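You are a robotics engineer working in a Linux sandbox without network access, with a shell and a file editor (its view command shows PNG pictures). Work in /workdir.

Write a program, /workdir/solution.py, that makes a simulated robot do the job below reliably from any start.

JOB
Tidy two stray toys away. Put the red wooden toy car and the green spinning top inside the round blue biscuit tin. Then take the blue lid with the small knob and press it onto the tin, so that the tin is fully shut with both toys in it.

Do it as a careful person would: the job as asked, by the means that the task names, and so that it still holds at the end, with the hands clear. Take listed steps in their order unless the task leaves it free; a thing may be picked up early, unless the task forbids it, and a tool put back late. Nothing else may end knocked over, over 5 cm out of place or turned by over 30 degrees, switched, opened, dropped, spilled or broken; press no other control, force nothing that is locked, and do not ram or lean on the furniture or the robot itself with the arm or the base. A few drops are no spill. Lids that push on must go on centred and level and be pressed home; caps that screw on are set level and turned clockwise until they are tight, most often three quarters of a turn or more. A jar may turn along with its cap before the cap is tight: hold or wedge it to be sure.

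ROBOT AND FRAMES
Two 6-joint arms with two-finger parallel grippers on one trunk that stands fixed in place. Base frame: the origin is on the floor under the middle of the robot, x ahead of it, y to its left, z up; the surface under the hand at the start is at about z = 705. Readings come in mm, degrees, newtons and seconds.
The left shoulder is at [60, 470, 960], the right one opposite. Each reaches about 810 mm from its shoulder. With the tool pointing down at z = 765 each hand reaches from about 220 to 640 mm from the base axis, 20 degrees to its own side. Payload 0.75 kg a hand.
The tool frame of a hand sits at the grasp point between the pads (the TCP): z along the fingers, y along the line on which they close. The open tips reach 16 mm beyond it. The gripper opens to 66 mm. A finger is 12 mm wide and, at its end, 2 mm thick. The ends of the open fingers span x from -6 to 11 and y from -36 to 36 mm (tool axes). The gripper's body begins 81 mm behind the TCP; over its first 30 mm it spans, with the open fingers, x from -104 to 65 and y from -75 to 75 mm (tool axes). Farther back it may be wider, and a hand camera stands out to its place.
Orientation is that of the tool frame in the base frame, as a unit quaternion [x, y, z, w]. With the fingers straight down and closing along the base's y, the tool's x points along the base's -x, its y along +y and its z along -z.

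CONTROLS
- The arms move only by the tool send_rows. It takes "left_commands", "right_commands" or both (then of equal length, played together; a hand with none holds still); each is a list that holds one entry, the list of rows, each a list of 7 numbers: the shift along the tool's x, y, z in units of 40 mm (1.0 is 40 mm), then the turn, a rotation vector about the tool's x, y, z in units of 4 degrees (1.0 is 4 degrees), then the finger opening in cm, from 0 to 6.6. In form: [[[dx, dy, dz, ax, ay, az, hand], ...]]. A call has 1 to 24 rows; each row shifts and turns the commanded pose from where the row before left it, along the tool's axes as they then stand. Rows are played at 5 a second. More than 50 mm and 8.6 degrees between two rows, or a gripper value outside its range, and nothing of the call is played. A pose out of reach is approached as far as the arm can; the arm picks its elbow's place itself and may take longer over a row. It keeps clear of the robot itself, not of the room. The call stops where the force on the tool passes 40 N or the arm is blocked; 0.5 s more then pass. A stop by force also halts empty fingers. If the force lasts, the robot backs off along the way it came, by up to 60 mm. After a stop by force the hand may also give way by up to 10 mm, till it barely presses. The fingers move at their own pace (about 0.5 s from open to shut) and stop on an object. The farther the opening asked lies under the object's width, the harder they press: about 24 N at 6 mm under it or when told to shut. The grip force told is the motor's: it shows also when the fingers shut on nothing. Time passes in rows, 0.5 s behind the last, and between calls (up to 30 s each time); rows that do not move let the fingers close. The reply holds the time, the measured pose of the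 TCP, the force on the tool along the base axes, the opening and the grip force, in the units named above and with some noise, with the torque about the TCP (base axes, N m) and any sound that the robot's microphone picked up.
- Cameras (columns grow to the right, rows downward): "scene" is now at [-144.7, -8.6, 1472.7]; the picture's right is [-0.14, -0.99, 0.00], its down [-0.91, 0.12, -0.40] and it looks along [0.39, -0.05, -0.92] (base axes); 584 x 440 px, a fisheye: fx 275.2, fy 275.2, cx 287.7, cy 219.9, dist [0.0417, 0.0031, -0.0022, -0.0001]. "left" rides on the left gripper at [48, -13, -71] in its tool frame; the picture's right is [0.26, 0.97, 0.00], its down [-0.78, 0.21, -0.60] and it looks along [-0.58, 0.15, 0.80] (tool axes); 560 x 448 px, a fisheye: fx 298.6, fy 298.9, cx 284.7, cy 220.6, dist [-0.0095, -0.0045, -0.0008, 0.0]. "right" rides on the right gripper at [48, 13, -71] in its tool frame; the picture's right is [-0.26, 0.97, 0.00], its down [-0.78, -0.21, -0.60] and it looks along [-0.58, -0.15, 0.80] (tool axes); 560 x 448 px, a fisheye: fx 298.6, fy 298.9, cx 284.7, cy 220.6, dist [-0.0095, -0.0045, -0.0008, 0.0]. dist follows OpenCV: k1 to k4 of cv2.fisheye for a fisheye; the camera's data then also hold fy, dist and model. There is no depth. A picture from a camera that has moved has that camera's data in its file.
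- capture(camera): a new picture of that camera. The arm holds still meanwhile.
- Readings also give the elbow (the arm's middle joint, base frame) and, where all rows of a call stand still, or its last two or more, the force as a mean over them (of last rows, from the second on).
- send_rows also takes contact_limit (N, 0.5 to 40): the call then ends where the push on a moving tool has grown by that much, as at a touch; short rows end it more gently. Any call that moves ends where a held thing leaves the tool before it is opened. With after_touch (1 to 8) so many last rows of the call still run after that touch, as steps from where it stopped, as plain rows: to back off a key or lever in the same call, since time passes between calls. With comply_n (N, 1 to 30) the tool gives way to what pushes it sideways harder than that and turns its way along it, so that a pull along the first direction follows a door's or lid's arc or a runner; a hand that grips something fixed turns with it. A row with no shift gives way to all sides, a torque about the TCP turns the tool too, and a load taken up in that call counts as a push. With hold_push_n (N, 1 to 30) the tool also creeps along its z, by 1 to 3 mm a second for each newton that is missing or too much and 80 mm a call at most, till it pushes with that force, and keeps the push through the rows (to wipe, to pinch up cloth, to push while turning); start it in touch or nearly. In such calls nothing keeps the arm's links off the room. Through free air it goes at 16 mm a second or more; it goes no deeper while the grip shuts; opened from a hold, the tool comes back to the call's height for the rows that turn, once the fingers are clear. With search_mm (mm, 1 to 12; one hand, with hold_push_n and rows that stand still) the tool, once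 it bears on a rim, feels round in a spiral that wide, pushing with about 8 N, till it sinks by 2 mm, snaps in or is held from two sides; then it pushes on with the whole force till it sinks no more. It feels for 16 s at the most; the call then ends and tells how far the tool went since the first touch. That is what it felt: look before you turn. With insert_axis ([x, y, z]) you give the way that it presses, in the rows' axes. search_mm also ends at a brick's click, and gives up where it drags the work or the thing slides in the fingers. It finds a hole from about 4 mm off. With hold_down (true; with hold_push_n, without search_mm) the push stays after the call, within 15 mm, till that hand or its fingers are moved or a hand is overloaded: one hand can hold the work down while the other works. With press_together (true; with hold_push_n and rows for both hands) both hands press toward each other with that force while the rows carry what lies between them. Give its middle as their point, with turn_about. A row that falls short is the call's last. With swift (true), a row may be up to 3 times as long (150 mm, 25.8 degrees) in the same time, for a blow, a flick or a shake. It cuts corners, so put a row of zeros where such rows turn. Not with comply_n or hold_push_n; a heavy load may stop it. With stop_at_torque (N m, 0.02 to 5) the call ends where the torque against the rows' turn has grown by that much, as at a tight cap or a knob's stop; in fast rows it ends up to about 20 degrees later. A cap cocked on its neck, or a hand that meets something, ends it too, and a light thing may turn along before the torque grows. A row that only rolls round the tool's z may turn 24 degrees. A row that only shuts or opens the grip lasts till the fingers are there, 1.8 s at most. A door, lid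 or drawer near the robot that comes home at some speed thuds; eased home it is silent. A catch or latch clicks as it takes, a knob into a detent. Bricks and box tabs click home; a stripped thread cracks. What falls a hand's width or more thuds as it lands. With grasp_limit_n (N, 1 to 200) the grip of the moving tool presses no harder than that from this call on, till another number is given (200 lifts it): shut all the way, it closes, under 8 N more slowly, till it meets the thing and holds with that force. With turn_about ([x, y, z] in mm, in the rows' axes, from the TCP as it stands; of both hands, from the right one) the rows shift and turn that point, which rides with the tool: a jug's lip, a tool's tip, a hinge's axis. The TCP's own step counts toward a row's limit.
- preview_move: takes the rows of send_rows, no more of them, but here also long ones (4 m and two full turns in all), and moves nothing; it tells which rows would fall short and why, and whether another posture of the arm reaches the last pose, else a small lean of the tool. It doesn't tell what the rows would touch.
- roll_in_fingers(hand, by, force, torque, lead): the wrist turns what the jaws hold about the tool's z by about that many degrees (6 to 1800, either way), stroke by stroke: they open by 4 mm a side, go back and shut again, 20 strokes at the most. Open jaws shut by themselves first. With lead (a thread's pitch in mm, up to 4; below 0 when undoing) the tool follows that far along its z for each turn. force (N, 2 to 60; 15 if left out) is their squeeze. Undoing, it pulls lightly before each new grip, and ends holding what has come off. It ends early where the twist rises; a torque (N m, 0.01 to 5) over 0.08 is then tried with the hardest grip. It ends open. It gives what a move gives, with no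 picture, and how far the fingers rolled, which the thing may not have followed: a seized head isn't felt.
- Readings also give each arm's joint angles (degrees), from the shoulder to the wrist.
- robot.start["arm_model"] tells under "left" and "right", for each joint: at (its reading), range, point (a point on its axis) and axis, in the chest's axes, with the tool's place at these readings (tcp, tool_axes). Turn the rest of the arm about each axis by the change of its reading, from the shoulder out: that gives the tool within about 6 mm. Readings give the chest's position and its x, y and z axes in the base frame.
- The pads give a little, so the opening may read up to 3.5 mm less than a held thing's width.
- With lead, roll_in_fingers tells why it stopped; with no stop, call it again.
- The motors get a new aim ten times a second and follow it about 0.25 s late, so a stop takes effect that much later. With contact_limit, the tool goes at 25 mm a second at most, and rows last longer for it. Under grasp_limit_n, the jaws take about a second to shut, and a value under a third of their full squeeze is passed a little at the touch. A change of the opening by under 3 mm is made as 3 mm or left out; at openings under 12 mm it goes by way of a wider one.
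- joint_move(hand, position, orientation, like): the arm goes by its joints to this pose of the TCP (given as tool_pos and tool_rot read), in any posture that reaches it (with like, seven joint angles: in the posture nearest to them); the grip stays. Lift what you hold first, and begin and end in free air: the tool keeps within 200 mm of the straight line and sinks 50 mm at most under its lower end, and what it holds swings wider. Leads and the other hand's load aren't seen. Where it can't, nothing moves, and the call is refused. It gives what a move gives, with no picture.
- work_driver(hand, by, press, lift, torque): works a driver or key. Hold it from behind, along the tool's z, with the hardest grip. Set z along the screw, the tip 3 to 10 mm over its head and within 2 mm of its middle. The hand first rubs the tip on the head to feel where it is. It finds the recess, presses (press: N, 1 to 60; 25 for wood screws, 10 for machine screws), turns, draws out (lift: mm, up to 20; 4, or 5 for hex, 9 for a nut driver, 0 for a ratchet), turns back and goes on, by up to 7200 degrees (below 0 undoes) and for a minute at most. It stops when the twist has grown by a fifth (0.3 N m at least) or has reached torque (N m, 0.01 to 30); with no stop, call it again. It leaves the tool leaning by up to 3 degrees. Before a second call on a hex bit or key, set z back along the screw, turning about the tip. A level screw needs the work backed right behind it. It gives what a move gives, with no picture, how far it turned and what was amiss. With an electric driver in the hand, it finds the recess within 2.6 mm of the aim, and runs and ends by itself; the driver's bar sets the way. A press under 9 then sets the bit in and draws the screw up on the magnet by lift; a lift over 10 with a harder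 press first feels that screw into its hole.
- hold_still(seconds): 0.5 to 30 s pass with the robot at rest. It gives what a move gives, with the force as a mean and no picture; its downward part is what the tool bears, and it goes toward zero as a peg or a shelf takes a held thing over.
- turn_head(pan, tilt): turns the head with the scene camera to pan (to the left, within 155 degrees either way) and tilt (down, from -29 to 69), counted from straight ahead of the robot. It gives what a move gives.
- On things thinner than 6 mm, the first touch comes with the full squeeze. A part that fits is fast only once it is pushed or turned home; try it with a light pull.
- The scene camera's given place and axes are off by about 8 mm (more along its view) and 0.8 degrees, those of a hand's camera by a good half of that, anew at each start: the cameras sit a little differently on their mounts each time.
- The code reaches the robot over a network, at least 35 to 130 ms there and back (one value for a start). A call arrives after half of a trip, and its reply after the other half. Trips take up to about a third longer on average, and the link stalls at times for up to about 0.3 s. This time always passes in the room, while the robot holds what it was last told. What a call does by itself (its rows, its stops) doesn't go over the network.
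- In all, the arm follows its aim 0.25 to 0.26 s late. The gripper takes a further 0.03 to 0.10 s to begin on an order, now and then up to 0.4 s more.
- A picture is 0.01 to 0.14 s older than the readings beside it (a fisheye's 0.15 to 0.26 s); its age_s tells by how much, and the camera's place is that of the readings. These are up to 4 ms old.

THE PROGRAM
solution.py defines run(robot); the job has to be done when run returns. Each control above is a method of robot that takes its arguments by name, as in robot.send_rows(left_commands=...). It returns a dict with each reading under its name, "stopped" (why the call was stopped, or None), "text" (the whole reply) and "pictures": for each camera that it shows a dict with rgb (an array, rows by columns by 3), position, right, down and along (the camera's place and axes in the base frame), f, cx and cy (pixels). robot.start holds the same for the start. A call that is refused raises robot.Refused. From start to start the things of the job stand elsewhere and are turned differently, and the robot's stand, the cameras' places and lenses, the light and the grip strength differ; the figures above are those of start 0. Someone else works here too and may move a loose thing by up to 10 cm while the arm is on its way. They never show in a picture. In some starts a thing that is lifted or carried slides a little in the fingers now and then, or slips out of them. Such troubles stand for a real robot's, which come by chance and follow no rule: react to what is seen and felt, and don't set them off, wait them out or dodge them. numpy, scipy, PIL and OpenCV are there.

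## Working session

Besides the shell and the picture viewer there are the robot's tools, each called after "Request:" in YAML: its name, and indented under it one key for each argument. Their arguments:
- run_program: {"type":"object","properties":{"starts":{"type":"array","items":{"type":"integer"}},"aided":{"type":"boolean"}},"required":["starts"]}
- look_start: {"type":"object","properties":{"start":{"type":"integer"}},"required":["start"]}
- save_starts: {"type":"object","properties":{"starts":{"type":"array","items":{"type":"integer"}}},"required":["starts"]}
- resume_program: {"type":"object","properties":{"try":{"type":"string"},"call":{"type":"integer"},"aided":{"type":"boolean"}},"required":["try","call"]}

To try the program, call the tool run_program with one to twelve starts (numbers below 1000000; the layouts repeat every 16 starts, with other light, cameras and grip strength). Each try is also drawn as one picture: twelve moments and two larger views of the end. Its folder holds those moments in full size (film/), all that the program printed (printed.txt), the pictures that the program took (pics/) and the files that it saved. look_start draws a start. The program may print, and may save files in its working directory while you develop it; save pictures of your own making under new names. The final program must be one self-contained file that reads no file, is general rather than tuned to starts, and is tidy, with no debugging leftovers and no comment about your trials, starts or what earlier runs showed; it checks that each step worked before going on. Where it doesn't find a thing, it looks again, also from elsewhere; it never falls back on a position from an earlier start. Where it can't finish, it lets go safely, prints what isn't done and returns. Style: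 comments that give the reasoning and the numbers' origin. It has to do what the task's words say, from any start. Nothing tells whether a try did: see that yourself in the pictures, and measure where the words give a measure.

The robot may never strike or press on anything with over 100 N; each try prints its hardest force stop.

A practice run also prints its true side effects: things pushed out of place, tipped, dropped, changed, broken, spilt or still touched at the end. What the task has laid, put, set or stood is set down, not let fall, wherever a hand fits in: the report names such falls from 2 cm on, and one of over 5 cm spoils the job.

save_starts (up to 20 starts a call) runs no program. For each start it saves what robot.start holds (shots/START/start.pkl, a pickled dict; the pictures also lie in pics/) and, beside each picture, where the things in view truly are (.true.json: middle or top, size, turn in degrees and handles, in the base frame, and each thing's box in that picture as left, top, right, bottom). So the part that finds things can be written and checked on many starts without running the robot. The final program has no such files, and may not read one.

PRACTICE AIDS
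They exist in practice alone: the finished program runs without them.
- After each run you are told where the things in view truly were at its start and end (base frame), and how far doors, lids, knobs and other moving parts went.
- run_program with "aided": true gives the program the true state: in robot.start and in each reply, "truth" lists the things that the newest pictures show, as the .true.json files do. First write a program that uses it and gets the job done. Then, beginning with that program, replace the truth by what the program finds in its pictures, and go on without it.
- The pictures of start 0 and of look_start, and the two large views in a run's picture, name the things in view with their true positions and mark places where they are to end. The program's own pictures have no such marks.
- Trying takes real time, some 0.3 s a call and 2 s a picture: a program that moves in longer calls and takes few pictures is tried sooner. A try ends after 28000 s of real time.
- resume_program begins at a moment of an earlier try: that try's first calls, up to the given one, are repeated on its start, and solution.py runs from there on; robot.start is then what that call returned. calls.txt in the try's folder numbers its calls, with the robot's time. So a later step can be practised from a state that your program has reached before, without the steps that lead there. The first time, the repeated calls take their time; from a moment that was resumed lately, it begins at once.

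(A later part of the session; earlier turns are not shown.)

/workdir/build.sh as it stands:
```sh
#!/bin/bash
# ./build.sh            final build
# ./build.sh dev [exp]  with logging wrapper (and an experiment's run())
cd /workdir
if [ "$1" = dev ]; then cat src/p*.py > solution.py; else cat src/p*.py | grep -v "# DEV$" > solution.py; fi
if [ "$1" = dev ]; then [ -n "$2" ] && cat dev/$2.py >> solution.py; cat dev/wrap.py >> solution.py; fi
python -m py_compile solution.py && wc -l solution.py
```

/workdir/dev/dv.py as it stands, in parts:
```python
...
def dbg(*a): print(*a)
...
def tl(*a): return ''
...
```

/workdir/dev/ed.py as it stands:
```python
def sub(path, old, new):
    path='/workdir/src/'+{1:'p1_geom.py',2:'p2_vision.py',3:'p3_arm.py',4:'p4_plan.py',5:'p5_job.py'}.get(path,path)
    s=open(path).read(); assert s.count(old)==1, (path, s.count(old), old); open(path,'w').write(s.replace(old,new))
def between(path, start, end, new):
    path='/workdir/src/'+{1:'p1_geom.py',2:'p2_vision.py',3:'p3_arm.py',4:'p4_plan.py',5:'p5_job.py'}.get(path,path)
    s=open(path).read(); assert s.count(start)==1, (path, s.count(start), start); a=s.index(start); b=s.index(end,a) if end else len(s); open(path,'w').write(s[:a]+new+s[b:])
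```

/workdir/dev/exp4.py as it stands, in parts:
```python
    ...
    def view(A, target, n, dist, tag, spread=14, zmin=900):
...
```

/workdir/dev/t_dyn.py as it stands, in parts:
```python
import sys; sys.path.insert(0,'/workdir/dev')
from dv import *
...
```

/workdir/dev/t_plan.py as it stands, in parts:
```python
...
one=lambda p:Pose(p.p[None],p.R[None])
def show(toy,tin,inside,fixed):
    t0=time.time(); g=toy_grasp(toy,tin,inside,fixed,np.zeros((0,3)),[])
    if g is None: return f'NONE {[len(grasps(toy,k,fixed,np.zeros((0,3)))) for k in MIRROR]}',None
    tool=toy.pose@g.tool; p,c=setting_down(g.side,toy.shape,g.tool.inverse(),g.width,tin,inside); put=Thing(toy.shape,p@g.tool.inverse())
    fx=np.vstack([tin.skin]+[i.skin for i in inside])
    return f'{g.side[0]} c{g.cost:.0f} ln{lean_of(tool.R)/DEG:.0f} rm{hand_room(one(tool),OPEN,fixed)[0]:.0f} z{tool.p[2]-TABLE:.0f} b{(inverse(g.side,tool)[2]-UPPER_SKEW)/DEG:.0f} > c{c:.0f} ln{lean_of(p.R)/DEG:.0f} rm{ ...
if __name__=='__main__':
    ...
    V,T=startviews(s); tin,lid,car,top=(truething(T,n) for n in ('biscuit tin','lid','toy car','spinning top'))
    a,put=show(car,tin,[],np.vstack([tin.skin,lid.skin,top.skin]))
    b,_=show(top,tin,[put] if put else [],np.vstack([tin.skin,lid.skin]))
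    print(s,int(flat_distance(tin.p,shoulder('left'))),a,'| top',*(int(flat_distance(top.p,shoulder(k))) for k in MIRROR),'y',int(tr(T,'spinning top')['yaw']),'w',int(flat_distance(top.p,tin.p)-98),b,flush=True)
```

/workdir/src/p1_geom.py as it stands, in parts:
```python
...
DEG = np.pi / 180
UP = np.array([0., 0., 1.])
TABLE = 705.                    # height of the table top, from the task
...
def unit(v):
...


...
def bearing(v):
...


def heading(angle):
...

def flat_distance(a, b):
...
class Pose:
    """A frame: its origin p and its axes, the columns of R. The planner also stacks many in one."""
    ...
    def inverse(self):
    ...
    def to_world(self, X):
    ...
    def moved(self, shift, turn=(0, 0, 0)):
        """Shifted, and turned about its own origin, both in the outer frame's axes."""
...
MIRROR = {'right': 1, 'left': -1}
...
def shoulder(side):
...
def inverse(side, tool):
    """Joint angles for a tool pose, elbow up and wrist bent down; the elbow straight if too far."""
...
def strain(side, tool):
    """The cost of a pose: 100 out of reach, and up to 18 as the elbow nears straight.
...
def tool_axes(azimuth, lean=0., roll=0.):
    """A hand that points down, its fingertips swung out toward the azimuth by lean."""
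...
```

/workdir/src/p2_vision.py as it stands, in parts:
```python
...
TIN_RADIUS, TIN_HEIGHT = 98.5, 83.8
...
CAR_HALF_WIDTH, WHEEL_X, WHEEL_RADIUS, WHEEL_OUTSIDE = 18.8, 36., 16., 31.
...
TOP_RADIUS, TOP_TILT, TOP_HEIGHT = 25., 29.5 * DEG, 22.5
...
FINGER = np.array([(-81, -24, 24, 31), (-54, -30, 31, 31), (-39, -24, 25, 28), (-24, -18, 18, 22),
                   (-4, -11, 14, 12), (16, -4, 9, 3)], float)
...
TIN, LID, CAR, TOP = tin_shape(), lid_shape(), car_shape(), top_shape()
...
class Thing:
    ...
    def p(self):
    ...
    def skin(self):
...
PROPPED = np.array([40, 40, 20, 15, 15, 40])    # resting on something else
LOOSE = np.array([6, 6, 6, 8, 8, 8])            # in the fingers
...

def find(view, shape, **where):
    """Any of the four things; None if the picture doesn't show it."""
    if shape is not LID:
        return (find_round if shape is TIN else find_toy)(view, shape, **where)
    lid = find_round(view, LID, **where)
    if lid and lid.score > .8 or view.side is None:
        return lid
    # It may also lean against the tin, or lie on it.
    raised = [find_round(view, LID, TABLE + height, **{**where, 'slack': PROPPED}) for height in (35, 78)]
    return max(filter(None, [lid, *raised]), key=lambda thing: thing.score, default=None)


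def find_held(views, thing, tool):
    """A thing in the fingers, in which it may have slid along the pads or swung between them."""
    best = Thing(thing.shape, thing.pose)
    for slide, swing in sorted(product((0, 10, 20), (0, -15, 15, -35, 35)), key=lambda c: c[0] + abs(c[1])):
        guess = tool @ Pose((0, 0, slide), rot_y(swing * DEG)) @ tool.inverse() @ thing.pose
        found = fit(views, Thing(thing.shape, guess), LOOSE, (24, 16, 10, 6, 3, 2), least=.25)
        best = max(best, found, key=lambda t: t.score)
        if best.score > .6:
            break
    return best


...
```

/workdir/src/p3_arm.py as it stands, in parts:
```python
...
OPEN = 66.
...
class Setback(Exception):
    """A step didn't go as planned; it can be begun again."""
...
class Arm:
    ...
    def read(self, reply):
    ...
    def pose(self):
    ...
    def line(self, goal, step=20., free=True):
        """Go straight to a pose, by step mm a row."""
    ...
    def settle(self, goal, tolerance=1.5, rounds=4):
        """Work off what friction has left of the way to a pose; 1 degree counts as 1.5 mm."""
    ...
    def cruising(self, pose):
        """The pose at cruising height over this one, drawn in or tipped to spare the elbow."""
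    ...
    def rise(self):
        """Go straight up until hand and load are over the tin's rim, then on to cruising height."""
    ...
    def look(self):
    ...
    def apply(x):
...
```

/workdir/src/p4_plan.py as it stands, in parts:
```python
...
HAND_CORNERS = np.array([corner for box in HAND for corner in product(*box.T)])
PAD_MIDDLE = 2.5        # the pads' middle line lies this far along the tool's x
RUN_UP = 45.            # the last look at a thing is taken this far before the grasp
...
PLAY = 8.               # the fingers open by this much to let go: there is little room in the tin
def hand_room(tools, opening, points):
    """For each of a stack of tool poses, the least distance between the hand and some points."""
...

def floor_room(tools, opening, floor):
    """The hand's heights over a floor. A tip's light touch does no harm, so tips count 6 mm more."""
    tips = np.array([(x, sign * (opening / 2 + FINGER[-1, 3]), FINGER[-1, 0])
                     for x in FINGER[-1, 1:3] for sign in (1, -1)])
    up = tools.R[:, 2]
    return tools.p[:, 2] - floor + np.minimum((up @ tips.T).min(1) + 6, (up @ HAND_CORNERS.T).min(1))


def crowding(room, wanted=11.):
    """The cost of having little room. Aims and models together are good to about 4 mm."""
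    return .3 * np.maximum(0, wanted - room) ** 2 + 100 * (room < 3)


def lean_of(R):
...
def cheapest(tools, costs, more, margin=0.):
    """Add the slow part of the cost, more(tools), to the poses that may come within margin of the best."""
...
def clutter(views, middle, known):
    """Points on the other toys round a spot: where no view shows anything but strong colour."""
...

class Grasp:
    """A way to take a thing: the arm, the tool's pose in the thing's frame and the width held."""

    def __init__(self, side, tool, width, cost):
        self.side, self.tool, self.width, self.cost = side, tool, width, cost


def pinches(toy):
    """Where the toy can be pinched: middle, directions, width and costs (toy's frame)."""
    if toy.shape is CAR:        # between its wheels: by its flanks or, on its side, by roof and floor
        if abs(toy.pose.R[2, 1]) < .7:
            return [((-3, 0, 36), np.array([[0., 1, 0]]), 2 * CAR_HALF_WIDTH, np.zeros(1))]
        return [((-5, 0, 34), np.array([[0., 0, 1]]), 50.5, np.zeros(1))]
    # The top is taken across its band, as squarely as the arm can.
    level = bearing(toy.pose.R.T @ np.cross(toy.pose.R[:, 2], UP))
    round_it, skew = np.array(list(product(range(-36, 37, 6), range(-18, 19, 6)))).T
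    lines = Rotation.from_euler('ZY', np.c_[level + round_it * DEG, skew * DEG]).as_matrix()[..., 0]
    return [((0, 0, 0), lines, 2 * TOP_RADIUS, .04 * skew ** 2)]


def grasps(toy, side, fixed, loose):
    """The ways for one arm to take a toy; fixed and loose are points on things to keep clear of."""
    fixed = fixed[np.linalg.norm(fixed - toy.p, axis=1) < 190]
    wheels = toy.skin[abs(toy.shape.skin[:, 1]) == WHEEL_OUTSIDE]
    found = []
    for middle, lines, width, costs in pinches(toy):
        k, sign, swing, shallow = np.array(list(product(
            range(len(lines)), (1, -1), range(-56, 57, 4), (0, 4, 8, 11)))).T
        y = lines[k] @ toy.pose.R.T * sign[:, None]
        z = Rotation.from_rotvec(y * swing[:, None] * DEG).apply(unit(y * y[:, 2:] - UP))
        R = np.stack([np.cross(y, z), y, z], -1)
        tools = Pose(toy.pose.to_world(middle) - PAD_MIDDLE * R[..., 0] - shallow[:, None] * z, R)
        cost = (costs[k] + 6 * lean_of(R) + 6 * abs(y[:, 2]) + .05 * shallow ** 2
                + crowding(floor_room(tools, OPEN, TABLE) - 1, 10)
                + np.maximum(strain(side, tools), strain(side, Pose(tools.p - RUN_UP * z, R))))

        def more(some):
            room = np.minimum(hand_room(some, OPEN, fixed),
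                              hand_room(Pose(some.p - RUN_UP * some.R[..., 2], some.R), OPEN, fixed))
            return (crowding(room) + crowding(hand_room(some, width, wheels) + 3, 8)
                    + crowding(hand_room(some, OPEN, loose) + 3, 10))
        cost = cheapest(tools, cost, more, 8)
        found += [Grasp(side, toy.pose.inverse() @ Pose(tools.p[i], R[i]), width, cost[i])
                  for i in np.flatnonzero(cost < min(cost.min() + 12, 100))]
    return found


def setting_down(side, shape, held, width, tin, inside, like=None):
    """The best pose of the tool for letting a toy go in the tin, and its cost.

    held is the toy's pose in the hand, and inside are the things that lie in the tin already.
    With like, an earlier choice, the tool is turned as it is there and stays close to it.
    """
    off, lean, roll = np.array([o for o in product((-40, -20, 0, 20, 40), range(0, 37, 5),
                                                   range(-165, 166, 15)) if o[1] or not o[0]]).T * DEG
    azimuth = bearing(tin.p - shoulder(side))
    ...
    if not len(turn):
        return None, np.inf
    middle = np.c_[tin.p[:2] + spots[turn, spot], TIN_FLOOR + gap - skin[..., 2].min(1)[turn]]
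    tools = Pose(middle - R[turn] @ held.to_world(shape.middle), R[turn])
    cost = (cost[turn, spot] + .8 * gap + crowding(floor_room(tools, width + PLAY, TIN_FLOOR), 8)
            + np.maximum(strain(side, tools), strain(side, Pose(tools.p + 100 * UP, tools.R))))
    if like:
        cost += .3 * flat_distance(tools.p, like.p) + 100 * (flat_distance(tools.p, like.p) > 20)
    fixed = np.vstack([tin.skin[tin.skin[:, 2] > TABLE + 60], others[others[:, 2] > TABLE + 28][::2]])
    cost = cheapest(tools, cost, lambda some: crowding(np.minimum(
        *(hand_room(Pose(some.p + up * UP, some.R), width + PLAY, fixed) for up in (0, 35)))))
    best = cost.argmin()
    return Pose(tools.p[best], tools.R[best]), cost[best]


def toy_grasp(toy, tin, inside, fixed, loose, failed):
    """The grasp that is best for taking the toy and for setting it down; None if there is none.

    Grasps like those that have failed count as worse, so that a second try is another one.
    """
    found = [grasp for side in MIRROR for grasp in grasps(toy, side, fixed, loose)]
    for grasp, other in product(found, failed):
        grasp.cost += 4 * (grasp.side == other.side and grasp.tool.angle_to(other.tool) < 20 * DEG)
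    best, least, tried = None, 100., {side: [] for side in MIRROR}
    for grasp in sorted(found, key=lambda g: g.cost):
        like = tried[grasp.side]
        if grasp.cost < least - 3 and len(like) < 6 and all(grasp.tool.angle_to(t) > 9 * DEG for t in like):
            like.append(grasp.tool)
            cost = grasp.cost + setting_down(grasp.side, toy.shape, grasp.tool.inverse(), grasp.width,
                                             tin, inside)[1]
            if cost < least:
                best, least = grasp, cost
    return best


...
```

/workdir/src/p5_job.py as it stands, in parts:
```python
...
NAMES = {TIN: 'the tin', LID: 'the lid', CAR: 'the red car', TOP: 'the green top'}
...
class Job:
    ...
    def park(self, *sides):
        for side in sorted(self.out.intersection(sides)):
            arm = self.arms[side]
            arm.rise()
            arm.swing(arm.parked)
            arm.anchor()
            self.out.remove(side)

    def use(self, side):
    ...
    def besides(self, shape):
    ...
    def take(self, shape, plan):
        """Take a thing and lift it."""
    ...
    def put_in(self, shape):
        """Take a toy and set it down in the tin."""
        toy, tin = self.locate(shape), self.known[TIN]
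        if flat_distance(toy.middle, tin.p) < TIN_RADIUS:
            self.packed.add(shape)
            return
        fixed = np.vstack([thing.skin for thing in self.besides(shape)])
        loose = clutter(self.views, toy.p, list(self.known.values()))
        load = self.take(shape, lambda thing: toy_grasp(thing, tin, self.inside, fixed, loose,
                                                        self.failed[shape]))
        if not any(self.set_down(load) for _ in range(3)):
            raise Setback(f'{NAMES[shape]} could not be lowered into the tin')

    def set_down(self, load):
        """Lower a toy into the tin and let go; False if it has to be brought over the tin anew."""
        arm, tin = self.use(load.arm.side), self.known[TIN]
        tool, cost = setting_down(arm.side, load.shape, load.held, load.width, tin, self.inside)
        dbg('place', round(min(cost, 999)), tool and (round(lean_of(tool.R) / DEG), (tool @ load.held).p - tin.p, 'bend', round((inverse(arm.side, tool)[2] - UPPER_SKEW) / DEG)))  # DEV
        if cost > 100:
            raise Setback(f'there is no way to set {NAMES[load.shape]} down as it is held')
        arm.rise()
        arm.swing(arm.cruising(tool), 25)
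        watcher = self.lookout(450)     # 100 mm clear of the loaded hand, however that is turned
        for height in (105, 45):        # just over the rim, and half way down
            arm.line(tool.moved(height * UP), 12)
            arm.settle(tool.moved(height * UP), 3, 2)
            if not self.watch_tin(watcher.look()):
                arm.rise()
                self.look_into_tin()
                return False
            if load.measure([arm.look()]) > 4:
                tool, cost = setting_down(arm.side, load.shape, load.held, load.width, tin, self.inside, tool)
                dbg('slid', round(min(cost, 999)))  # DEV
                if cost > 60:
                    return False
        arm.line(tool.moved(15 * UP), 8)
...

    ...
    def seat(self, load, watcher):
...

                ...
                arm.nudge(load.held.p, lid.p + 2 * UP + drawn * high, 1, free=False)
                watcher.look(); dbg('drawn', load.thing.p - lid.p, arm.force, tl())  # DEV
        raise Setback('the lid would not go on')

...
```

```bash
cd /workdir; grep -v held runs/017_start118/dbg.txt | sed 's/^\[[0-9]*\] //; s/TRUE//; s/\. / /g; s/\.\]/]/g' | awk '/^TRY/{print ""; printf "%s",$0; next} /^hover/{printf " | %s",$0; next} /^drawn/{n++; if(n%3==2) next; sub(/\] \[[^]]*\]/,"]"); printf " | %s",$0; next} {printf "\n   %s",$0}' | cut -c1-200
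```

```text
TRY 3 50 offset [2.3 1.3 97]  [2 2 74] tilt 1 tin [330.0, -130.0, 747.0] | hover [0.4 0.4 86]  [2 3 62] tilt 1
   low [0 4.7 83.2] [-0.2 3.5] [-2.8 -3.7 18.6]  [4 5 57] tilt 3 | drawn [-0 0.1 1.6]  [4 4 59] tilt 3 | drawn [-2.4 -4.9 3]  [2 0 60] tilt 4
   low [0.7 0.3 80.8] [3.2 0.9] [-4.8 -5.6 13.9]  [3 0 55] tilt 4 | drawn [-0.8 -0.9 0.9]  [3 -1 56] tilt 4 | drawn [-5.5 -2.5 3.1]  [0 0 58] tilt 4
   low [-3.9 -2.3 74.1] [2.2 0.3] [-2.2 -3.9 5.7]  [-1 0 49] tilt 2
TRY 4 230 offset [3.5 0.2 95.8]  [3 1 72] tilt 1 tin [328.0, -132.0, 747.0] | hover [0.4 -0.2 86]  [-2 -2 63] tilt 1
   low [-2.6 -0.5 72.8] [0.8 2.1] [-2.9 -4.9 7.4]  [0 0 47] tilt 1
TRY 6 50 offset [0.9 -0.1 95.3]  [1 0 72] tilt 1 tin [326.0, -133.0, 747.0] | hover [-0.1 0.4 89.5]  [4 5 66] tilt 2
   low [4.4 7.4 83.7] [0.6 2.2] [-6.1 -8.2 18.8]  [6 7 58] tilt 2 | drawn [-0.9 -0.9 1.5]  [5 6 60] tilt 2 | drawn [-1.3 -6 2.7]  [5 1 61] tilt 3
   low [4.7 2.8 82.8] [2.7 2.3] [-1.3 -2.2 19]  [7 3 57] tilt 3 | drawn [-0.7 -1 1.4]  [6 2 59] tilt 3 | drawn [-5.6 -3.4 2.7]  [1 0 60] tilt 4
   low [-1 -0.1 73.6] [1.9 1.7] [-0.5 -1.3 6.4]  [1 0 48] tilt 2
TRY 4 140 offset [0.8 -1.3 95.9]  [1 -1 72] tilt 1 tin [326.0, -133.0, 747.0] | hover [0.4 -0.2 86.4]  [-2 2 63] tilt 1
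   low [-1 2.9 81.5] [-1.3 2.6] [-6.2 -2.5 23]  [-1 3 56] tilt 3 | drawn [-0.2 -2.1 1.1]  [-2 1 57] tilt 2 | drawn [1.1 -6.2 1.8]  [0 -1 58] tilt 2
   low [0.3 -3.1 72.4] [0.1 1.8] [-3.4 -1.5 7.1]  [0 0 47] tilt 1
TRY 4 -40 offset [0.5 1.5 96.2]  [0 2 73] tilt 1 tin [327.0, -136.0, 747.0] | hover [-0.1 -0.4 87]  [3 -3 63] tilt 1
   low [1.7 -0.1 81] [2.6 -0.9] [-8.6 -14.8 18.9]  [3 -1 56] tilt 3 | drawn [-0.6 -0.5 0.9]  [2 -1 56] tilt 3 | drawn [-3 1.7 2.4]  [-1 0 58] tilt 3
   low [-1.2 1.3 73.9] [2.3 0.5] [-2.8 -9.6 8.1]  [0 1 48] tilt 2
TRY 6 230 offset [0.9 -1 95.7]  [1 0 73] tilt 1 tin [326.0, -136.0, 747.0] | hover [-0.1 0.5 85.8]  [-4 -3 63] tilt 1
   low [-3.1 -1.9 72.7] [-0.4 0.9] [-1 -2.8 6.4]  [-1 0 47] tilt 1
TRY 4 10 offset [2.4 0.6 96.2]  [2 1 73] tilt 1 tin [324.0, -138.0, 747.0] | hover [-0.3 0 89.5]  [3 1 66] tilt 1
   low [1.5 1.7 79.2] [3.9 1.4] [-3.1 -5.9 19.4]  [4 1 54] tilt 4 | drawn [-1.3 -0.8 0.8]  [2 0 55] tilt 4 | drawn [-5.1 -2.6 2]  [1 0 56] tilt 5
   low [-2.8 -0.5 73.7] [1.5 0.6] [-2.5 -3 7.6]  [0 0 48] tilt 2
TRY 4 190 offset [4 1.8 96.9]  [4 2 73] tilt 1 tin [321.0, -140.0, 747.0] | hover [0.5 0.1 86.6]  [-3 0 63] tilt 1
   low [-0.6 0.8 79.2] [-1.4 3.5] [-7.2 -7 16.8]  [-1 3 53] tilt 4 | drawn [-0.2 -0.8 -0.3]  [-1 1 53] tilt 3 | drawn [0.3 -3.9 1.3]  [0 0 55] tilt 3
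   low [-0.1 -1.5 72.8] [0.5 1.7] [-5.3 -4.6 6.8]  [0 0 47] tilt 1
TRY 4 95 offset [0.5 1.3 95.7]  [0 1 72] tilt 1 tin [321.0, -141.0, 747.0] | hover [-0.1 0.4 87.5]  [-1 4 64] tilt 1
   low [0.2 6.1 83.3] [0.1 2.7] [-11.9 -11.6 19.6]  [0 6 58] tilt 2 | drawn [-0.3 -0.4 1.4]  [0 5 59] tilt 2 | drawn [-0.6 -6.4 3]  [0 -1 60] tilt 3
   low [-0.4 -0.6 74.3] [1.4 2.2] [-2.6 -0.3 7.6]  [0 0 48] tilt 2
TRY 4 -85 offset [0.5 -1.7 94.8]  [0 -1 71] tilt 1 tin [321.0, -142.0, 747.0] | hover [0.1 0.4 89.4]  [0 -3 66] tilt 1
   low [0.9 -1.1 79.2] [2.7 -2.1] [-7 -11.2 15.4]  [1 -2 53] tilt 4 | drawn [0.1 -0.2 1.2]  [1 -2 55] tilt 3 | drawn [-2.6 2.5 2.6]  [1 0 56] tilt 3
   low [-1.8 2 73.7] [1.2 -0.6] [-0.5 -5.5 10.4]  [1 0 48] tilt 2
```

```bash
cd /workdir/dev
cat > /tmp/e4.py <<'E'
import sys; sys.path.insert(0,'/workdir/dev')
from ed import *
sub(5,"""                watcher.look(); dbg('drawn', load.thing.p - lid.p, arm.force, tl())  # DEV
""","")
between(4,"def floor_room(","def crowding(",'''def finger_corners(tools, opening):
    """The outer corners of the fingers' sections for a stack of tool poses, the tips' four last."""
    corners = np.array([(x, sign * (opening / 2 + thick), z) for z, *sides, thick in FINGER
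                        for x in sides for sign in (1, -1)])
    return tools.p[:, None] + corners @ tools.R.transpose(0, 2, 1)


def floor_room(tools, opening, floor):
    """The hand's heights over a floor. A tip's light touch does no harm, so tips count 6 mm more."""
    body = tools.p[:, 2] + (tools.R[:, 2] @ HAND_CORNERS.T).min(1)
    return np.minimum(finger_corners(tools, opening)[..., 2].min(1) + 6, body) - floor


def wall_room(tools, opening, tin):
    """How far the fingers stay from the tin's wall, on the side of it on which the TCP is."""
    X = finger_corners(tools, opening)
    side = np.sign(flat_distance(tools.p, tin.p) - TIN_RADIUS)[:, None]
    room = side * (flat_distance(X, tin.p) - TIN_RADIUS + 1) - 1        # the wall is 2 mm thick
    return np.where(X[..., 2] < TABLE + TIN_HEIGHT, room, 100).min(1)


''')
sub(4,'''class Grasp:
    """A way to take a thing: the arm, the tool's pose in the thing's frame and the width held."""
''','''def opening_for(width):
    """10 mm on either side: more would only need more room."""
    return min(OPEN, width + 20)


class Grasp:
    """A way to take a thing: the arm, the tool's pose in the thing's frame and the width held."""
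''')
between(4,"def grasps(toy,","def setting_down(",'''def grasps(toy, side, tin, loose):
    """The ways for one arm to take a toy. loose are points on things that would give way."""
    wheels = toy.skin[abs(toy.shape.skin[:, 1]) == WHEEL_OUTSIDE]
    middle, lines, width, costs = pinches(toy)
    opening, loose = opening_for(width), loose[flat_distance(loose, toy.p) < 190]
    k, sign, swing, shallow = np.array(list(product(
        range(len(lines)), (1, -1), range(-56, 57, 4), (0, 4, 8, 11)))).T
    y = lines[k] @ toy.pose.R.T * sign[:, None]
    z = Rotation.from_rotvec(y * swing[:, None] * DEG).apply(unit(y * y[:, 2:] - UP))
    R = np.stack([np.cross(y, z), y, z], -1)
    tools = Pose(toy.pose.to_world(middle) - PAD_MIDDLE * R[..., 0] - shallow[:, None] * z, R)
    cost = (costs[k] + 6 * lean_of(R) + 6 * abs(y[:, 2]) + .05 * shallow ** 2
            + crowding(floor_room(tools, opening, TABLE) - 1, 10)
            + np.maximum(strain(side, tools), strain(side, Pose(tools.p - RUN_UP * z, R))))

    def more(some):
        before = Pose(some.p - RUN_UP * some.R[..., 2], some.R)
        room = np.min([wall_room(some, opening, tin), hand_room(some, opening, tin.skin),
                       hand_room(before, opening, tin.skin)], axis=0)
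        return (crowding(room) + crowding(hand_room(some, width, wheels) + 3, 8)
                + crowding(hand_room(some, opening, loose) + 3, 10))
    cost = cheapest(tools, cost + 100 * (wall_room(tools, opening, tin) < 3), more, 8)
    return [Grasp(side, toy.pose.inverse() @ Pose(tools.p[i], R[i]), width, cost[i])
            for i in np.flatnonzero(cost < min(cost.min() + 12, 100))]


''')
sub(4,"return [((-3, 0, 36), np.array([[0., 1, 0]]), 2 * CAR_HALF_WIDTH, np.zeros(1))]","return (-3, 0, 36), np.array([[0., 1, 0]]), 2 * CAR_HALF_WIDTH, np.zeros(1)")
sub(4,"return [((-5, 0, 34), np.array([[0., 0, 1]]), 50.5, np.zeros(1))]","return (-5, 0, 34), np.array([[0., 0, 1]]), 50.5, np.zeros(1)")
sub(4,"return [((0, 0, 0), lines, 2 * TOP_RADIUS, .04 * skew ** 2)]","return (0, 0, 0), lines, 2 * TOP_RADIUS, .04 * skew ** 2")
between(4,"    fixed = np.vstack([tin.skin[tin.skin","    best = cost.argmin()",'''    # The hand comes straight down, so all that lies under the other toy counts as taken too.
    fixed = np.vstack([tin.skin[tin.skin[:, 2] > TABLE + 60], others[::2],
                       others[1::3] * (1, 1, 0) + (TABLE + 20) * UP])
    wall = crowding(wall_room(tools, width + PLAY, tin))
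    cost = cheapest(tools, cost + wall, lambda some: crowding(hand_room(some, width + PLAY, fixed)))
''')
sub(4,"def toy_grasp(toy, tin, inside, fixed, loose, failed):","def toy_grasp(toy, tin, inside, loose, failed):")
sub(4,"grasps(toy, side, fixed, loose)]","grasps(toy, side, tin, loose)]")
between(5,"        fixed = np.vstack([thing.skin for thing in self.besides(shape)])","        if not any(self.set_down",'''        loose = np.vstack([clutter(self.views, toy.p, list(self.known.values())),
                           *(thing.skin for thing in self.besides(shape) if thing is not tin)])

        def plan(thing):
            grasp = toy_grasp(thing, tin, self.inside, loose, self.failed[shape])
            if grasp is None and flat_distance(thing.middle, tin.p) < TIN_RADIUS + 70:
                self.make_room(thing)
                raise Setback(f'{NAMES[shape]} lay too close to the tin')
            return grasp
        load = self.take(shape, plan)
''')
sub(5,"    def set_down(self, load):",'''    def make_room(self, toy):
        """Draw the tin 35 mm away from a toy, with the shut fingertips hooked behind its rim.

        Shut, the fingers are 26 mm across at the TCP, so they meet the rim after 11 mm.
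        """
        tin = self.known[TIN]
        away = heading(bearing(tin.p - toy.middle))
        spot = tin.p + (TIN_RADIUS - 25) * away + TIN_HEIGHT * UP
        side = min(MIRROR, key=lambda side: flat_distance(spot + 46 * away, shoulder(side)))
        arm, tool = self.use(side), Pose(spot, tool_axes(bearing(spot - shoulder(side)), 10 * DEG))
        arm.rise()
        arm.grip = 0
        arm.swing(arm.cruising(tool))
        arm.line(tool.moved(30 * UP))
        arm.settle(tool.moved(30 * UP), 3, 2)
        for way in (0, 46, 30):
            arm.line(tool.moved(way * away), 5, free=False)
        arm.rise()

    def set_down(self, load):''')
sub(5,"""            arm.rise()
            arm.swing(arm.cruising(before))
""","""            arm.rise()
            arm.grip = opening_for(grasp.width)
            arm.swing(arm.cruising(before))
""")
between(2,"def find(view, shape, **where):","def find_held",'''def find(view, shape, **where):
    """Any of the four things; None if the picture doesn't show it."""
    search = find_toy if shape in (CAR, TOP) else find_round
    found = [search(view, shape, **where)]
    if shape is not TIN and view.side and not (found[0] and found[0].score > .8):
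        # It may have fallen onto or against something. So loose a fit has to be a better one.
        for height in (35, 78) if shape is LID else (10,):
            thing = search(view, shape, TABLE + height, **{**where, 'slack': PROPPED})
            if thing and thing.score > (found[0].score + .05 if found[0] else .77):
                found.append(thing)
    return max(filter(None, found), key=lambda thing: thing.score, default=None)


''')
E
python /tmp/e4.py; python - <<'E'
s=open('t_plan.py').read()
s=s.replace("toy_grasp(toy,tin,inside,fixed,np.zeros((0,3)),[])","toy_grasp(toy,tin,inside,fixed,[])").replace("grasps(toy,k,fixed,np.zeros((0,3)))","grasps(toy,k,tin,fixed)").replace("np.vstack([tin.skin,lid.skin,top.skin])","np.vstack([lid.skin,top.skin])").replace("np.vstack([tin.skin,lid.skin]))","lid.skin)").replace("hand_room(one(tool),OPEN,fixed)","hand_room(one(tool),opening_for(g.width),tin.skin)")
open('t_plan.py','w').write(s)
E
(python t_plan.py 0 1 2 3 4 5 6 7 > /tmp/pa.txt 2>&1 &) ; python t_plan.py 8 9 10 11 12 13 14 15 > /tmp/pb.txt 2>&1; sleep 8; cat /tmp/pa.txt /tmp/pb.txt | sed 's/| top.*w [0-9]*/|/'
```

```text
0 649 l c1 ln12 rm100 z35 b64 > c13 ln25 rm10 off41 b38 gap0 2s | r c2 ln7 rm12 z26 b41 > c2 ln15 rm12 off48 b97 gap0 3s
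1 612 l c1 ln12 rm25 z37 b65 > c5 ln15 rm11 off30 b42 gap-0 1s | r c4 ln13 rm25 z27 b40 > c10 ln0 rm8 off39 b88 gap6 3s
2 609 l c0 ln0 rm60 z36 b76 > c6 ln5 rm11 off26 b40 gap-0 1s | r c20 ln27 rm8 z32 b37 > c1 ln5 rm11 off40 b70 gap0 5s
3 657 l c1 ln12 rm100 z35 b58 > c15 ln25 rm10 off26 b38 gap0 1s | r c13 ln24 rm20 z33 b36 > c3 ln0 rm9 off40 b97 gap0 5s
4 666 l c1 ln12 rm86 z35 b67 > c19 ln25 rm9 off35 b31 gap0 1s | r c26 ln32 rm7 z31 b33 > c2 ln0 rm14 off41 b62 gap0 1s
5 640 l c1 ln12 rm100 z35 b95 > c10 ln20 rm10 off34 b39 gap0 1s | r c6 ln28 rm25 z27 b36 > c3 ln10 rm13 off40 b81 gap-0 1s
6 657 r c6 ln0 rm12 z36 b29 > c2 ln0 rm13 off28 b84 gap0 1s | r c4 ln5 rm9 z26 b38 > c5 ln0 rm10 off39 b91 gap6 3s
7 604 l c0 ln0 rm99 z36 b97 > c5 ln0 rm11 off28 b36 gap0 1s | l c3 ln13 rm30 z26 b42 > c7 ln25 rm11 off34 b45 gap0 3s
8 573 l c0 ln0 rm52 z36 b101 > c2 ln0 rm13 off28 b51 gap0 0s | l c9 ln44 rm13 z27 b40 > c5 ln20 rm13 off53 b49 gap0 2s
9 574 l c0 ln0 rm50 z36 b97 > c2 ln0 rm13 off28 b49 gap0 0s | l c6 ln25 rm13 z27 b44 > c5 ln10 rm13 off38 b39 gap0 1s
10 568 l c0 ln0 rm100 z36 b110 > c2 ln0 rm13 off28 b50 gap0 0s | l c4 ln36 rm89 z24 b43 > c4 ln10 rm9 off39 b40 gap0 3s
11 621 l c1 ln12 rm100 z35 b71 > c7 ln15 rm11 off30 b39 gap-0 1s | r c5 ln10 rm13 z26 b37 > c6 ln0 rm9 off39 b98 gap6 6s
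12 597 l c0 ln0 rm51 z36 b96 > c3 ln0 rm11 off29 b40 gap0 1s | l c7 ln16 rm53 z30 b38 > c5 ln25 rm11 off59 b44 gap0 4s
13 612 l c1 ln12 rm61 z37 b82 > c5 ln15 rm11 off30 b42 gap-0 1s | l c9 ln25 rm13 z31 b40 > c5 ln20 rm9 off39 b36 gap-0 2s
14 612 l c1 ln12 rm37 z37 b90 > c5 ln15 rm11 off30 b42 gap-0 1s | l c9 ln25 rm24 z31 b40 > c5 ln20 rm9 off39 b36 gap0 3s
15 601 l c0 ln0 rm56 z36 b95 > c4 ln0 rm11 off29 b38 gap0 1s | r c7 ln17 rm11 z30 b41 > c4 ln0 rm8 off39 b83 gap0 2s
```

```bash
cd /workdir && ./build.sh dev && wc -l solution.py src/*.py
```

```text
1675 solution.py
  1675 solution.py
   173 src/p1_geom.py
   512 src/p2_vision.py
   253 src/p3_arm.py
   232 src/p4_plan.py
   450 src/p5_job.py
  3295 total
```

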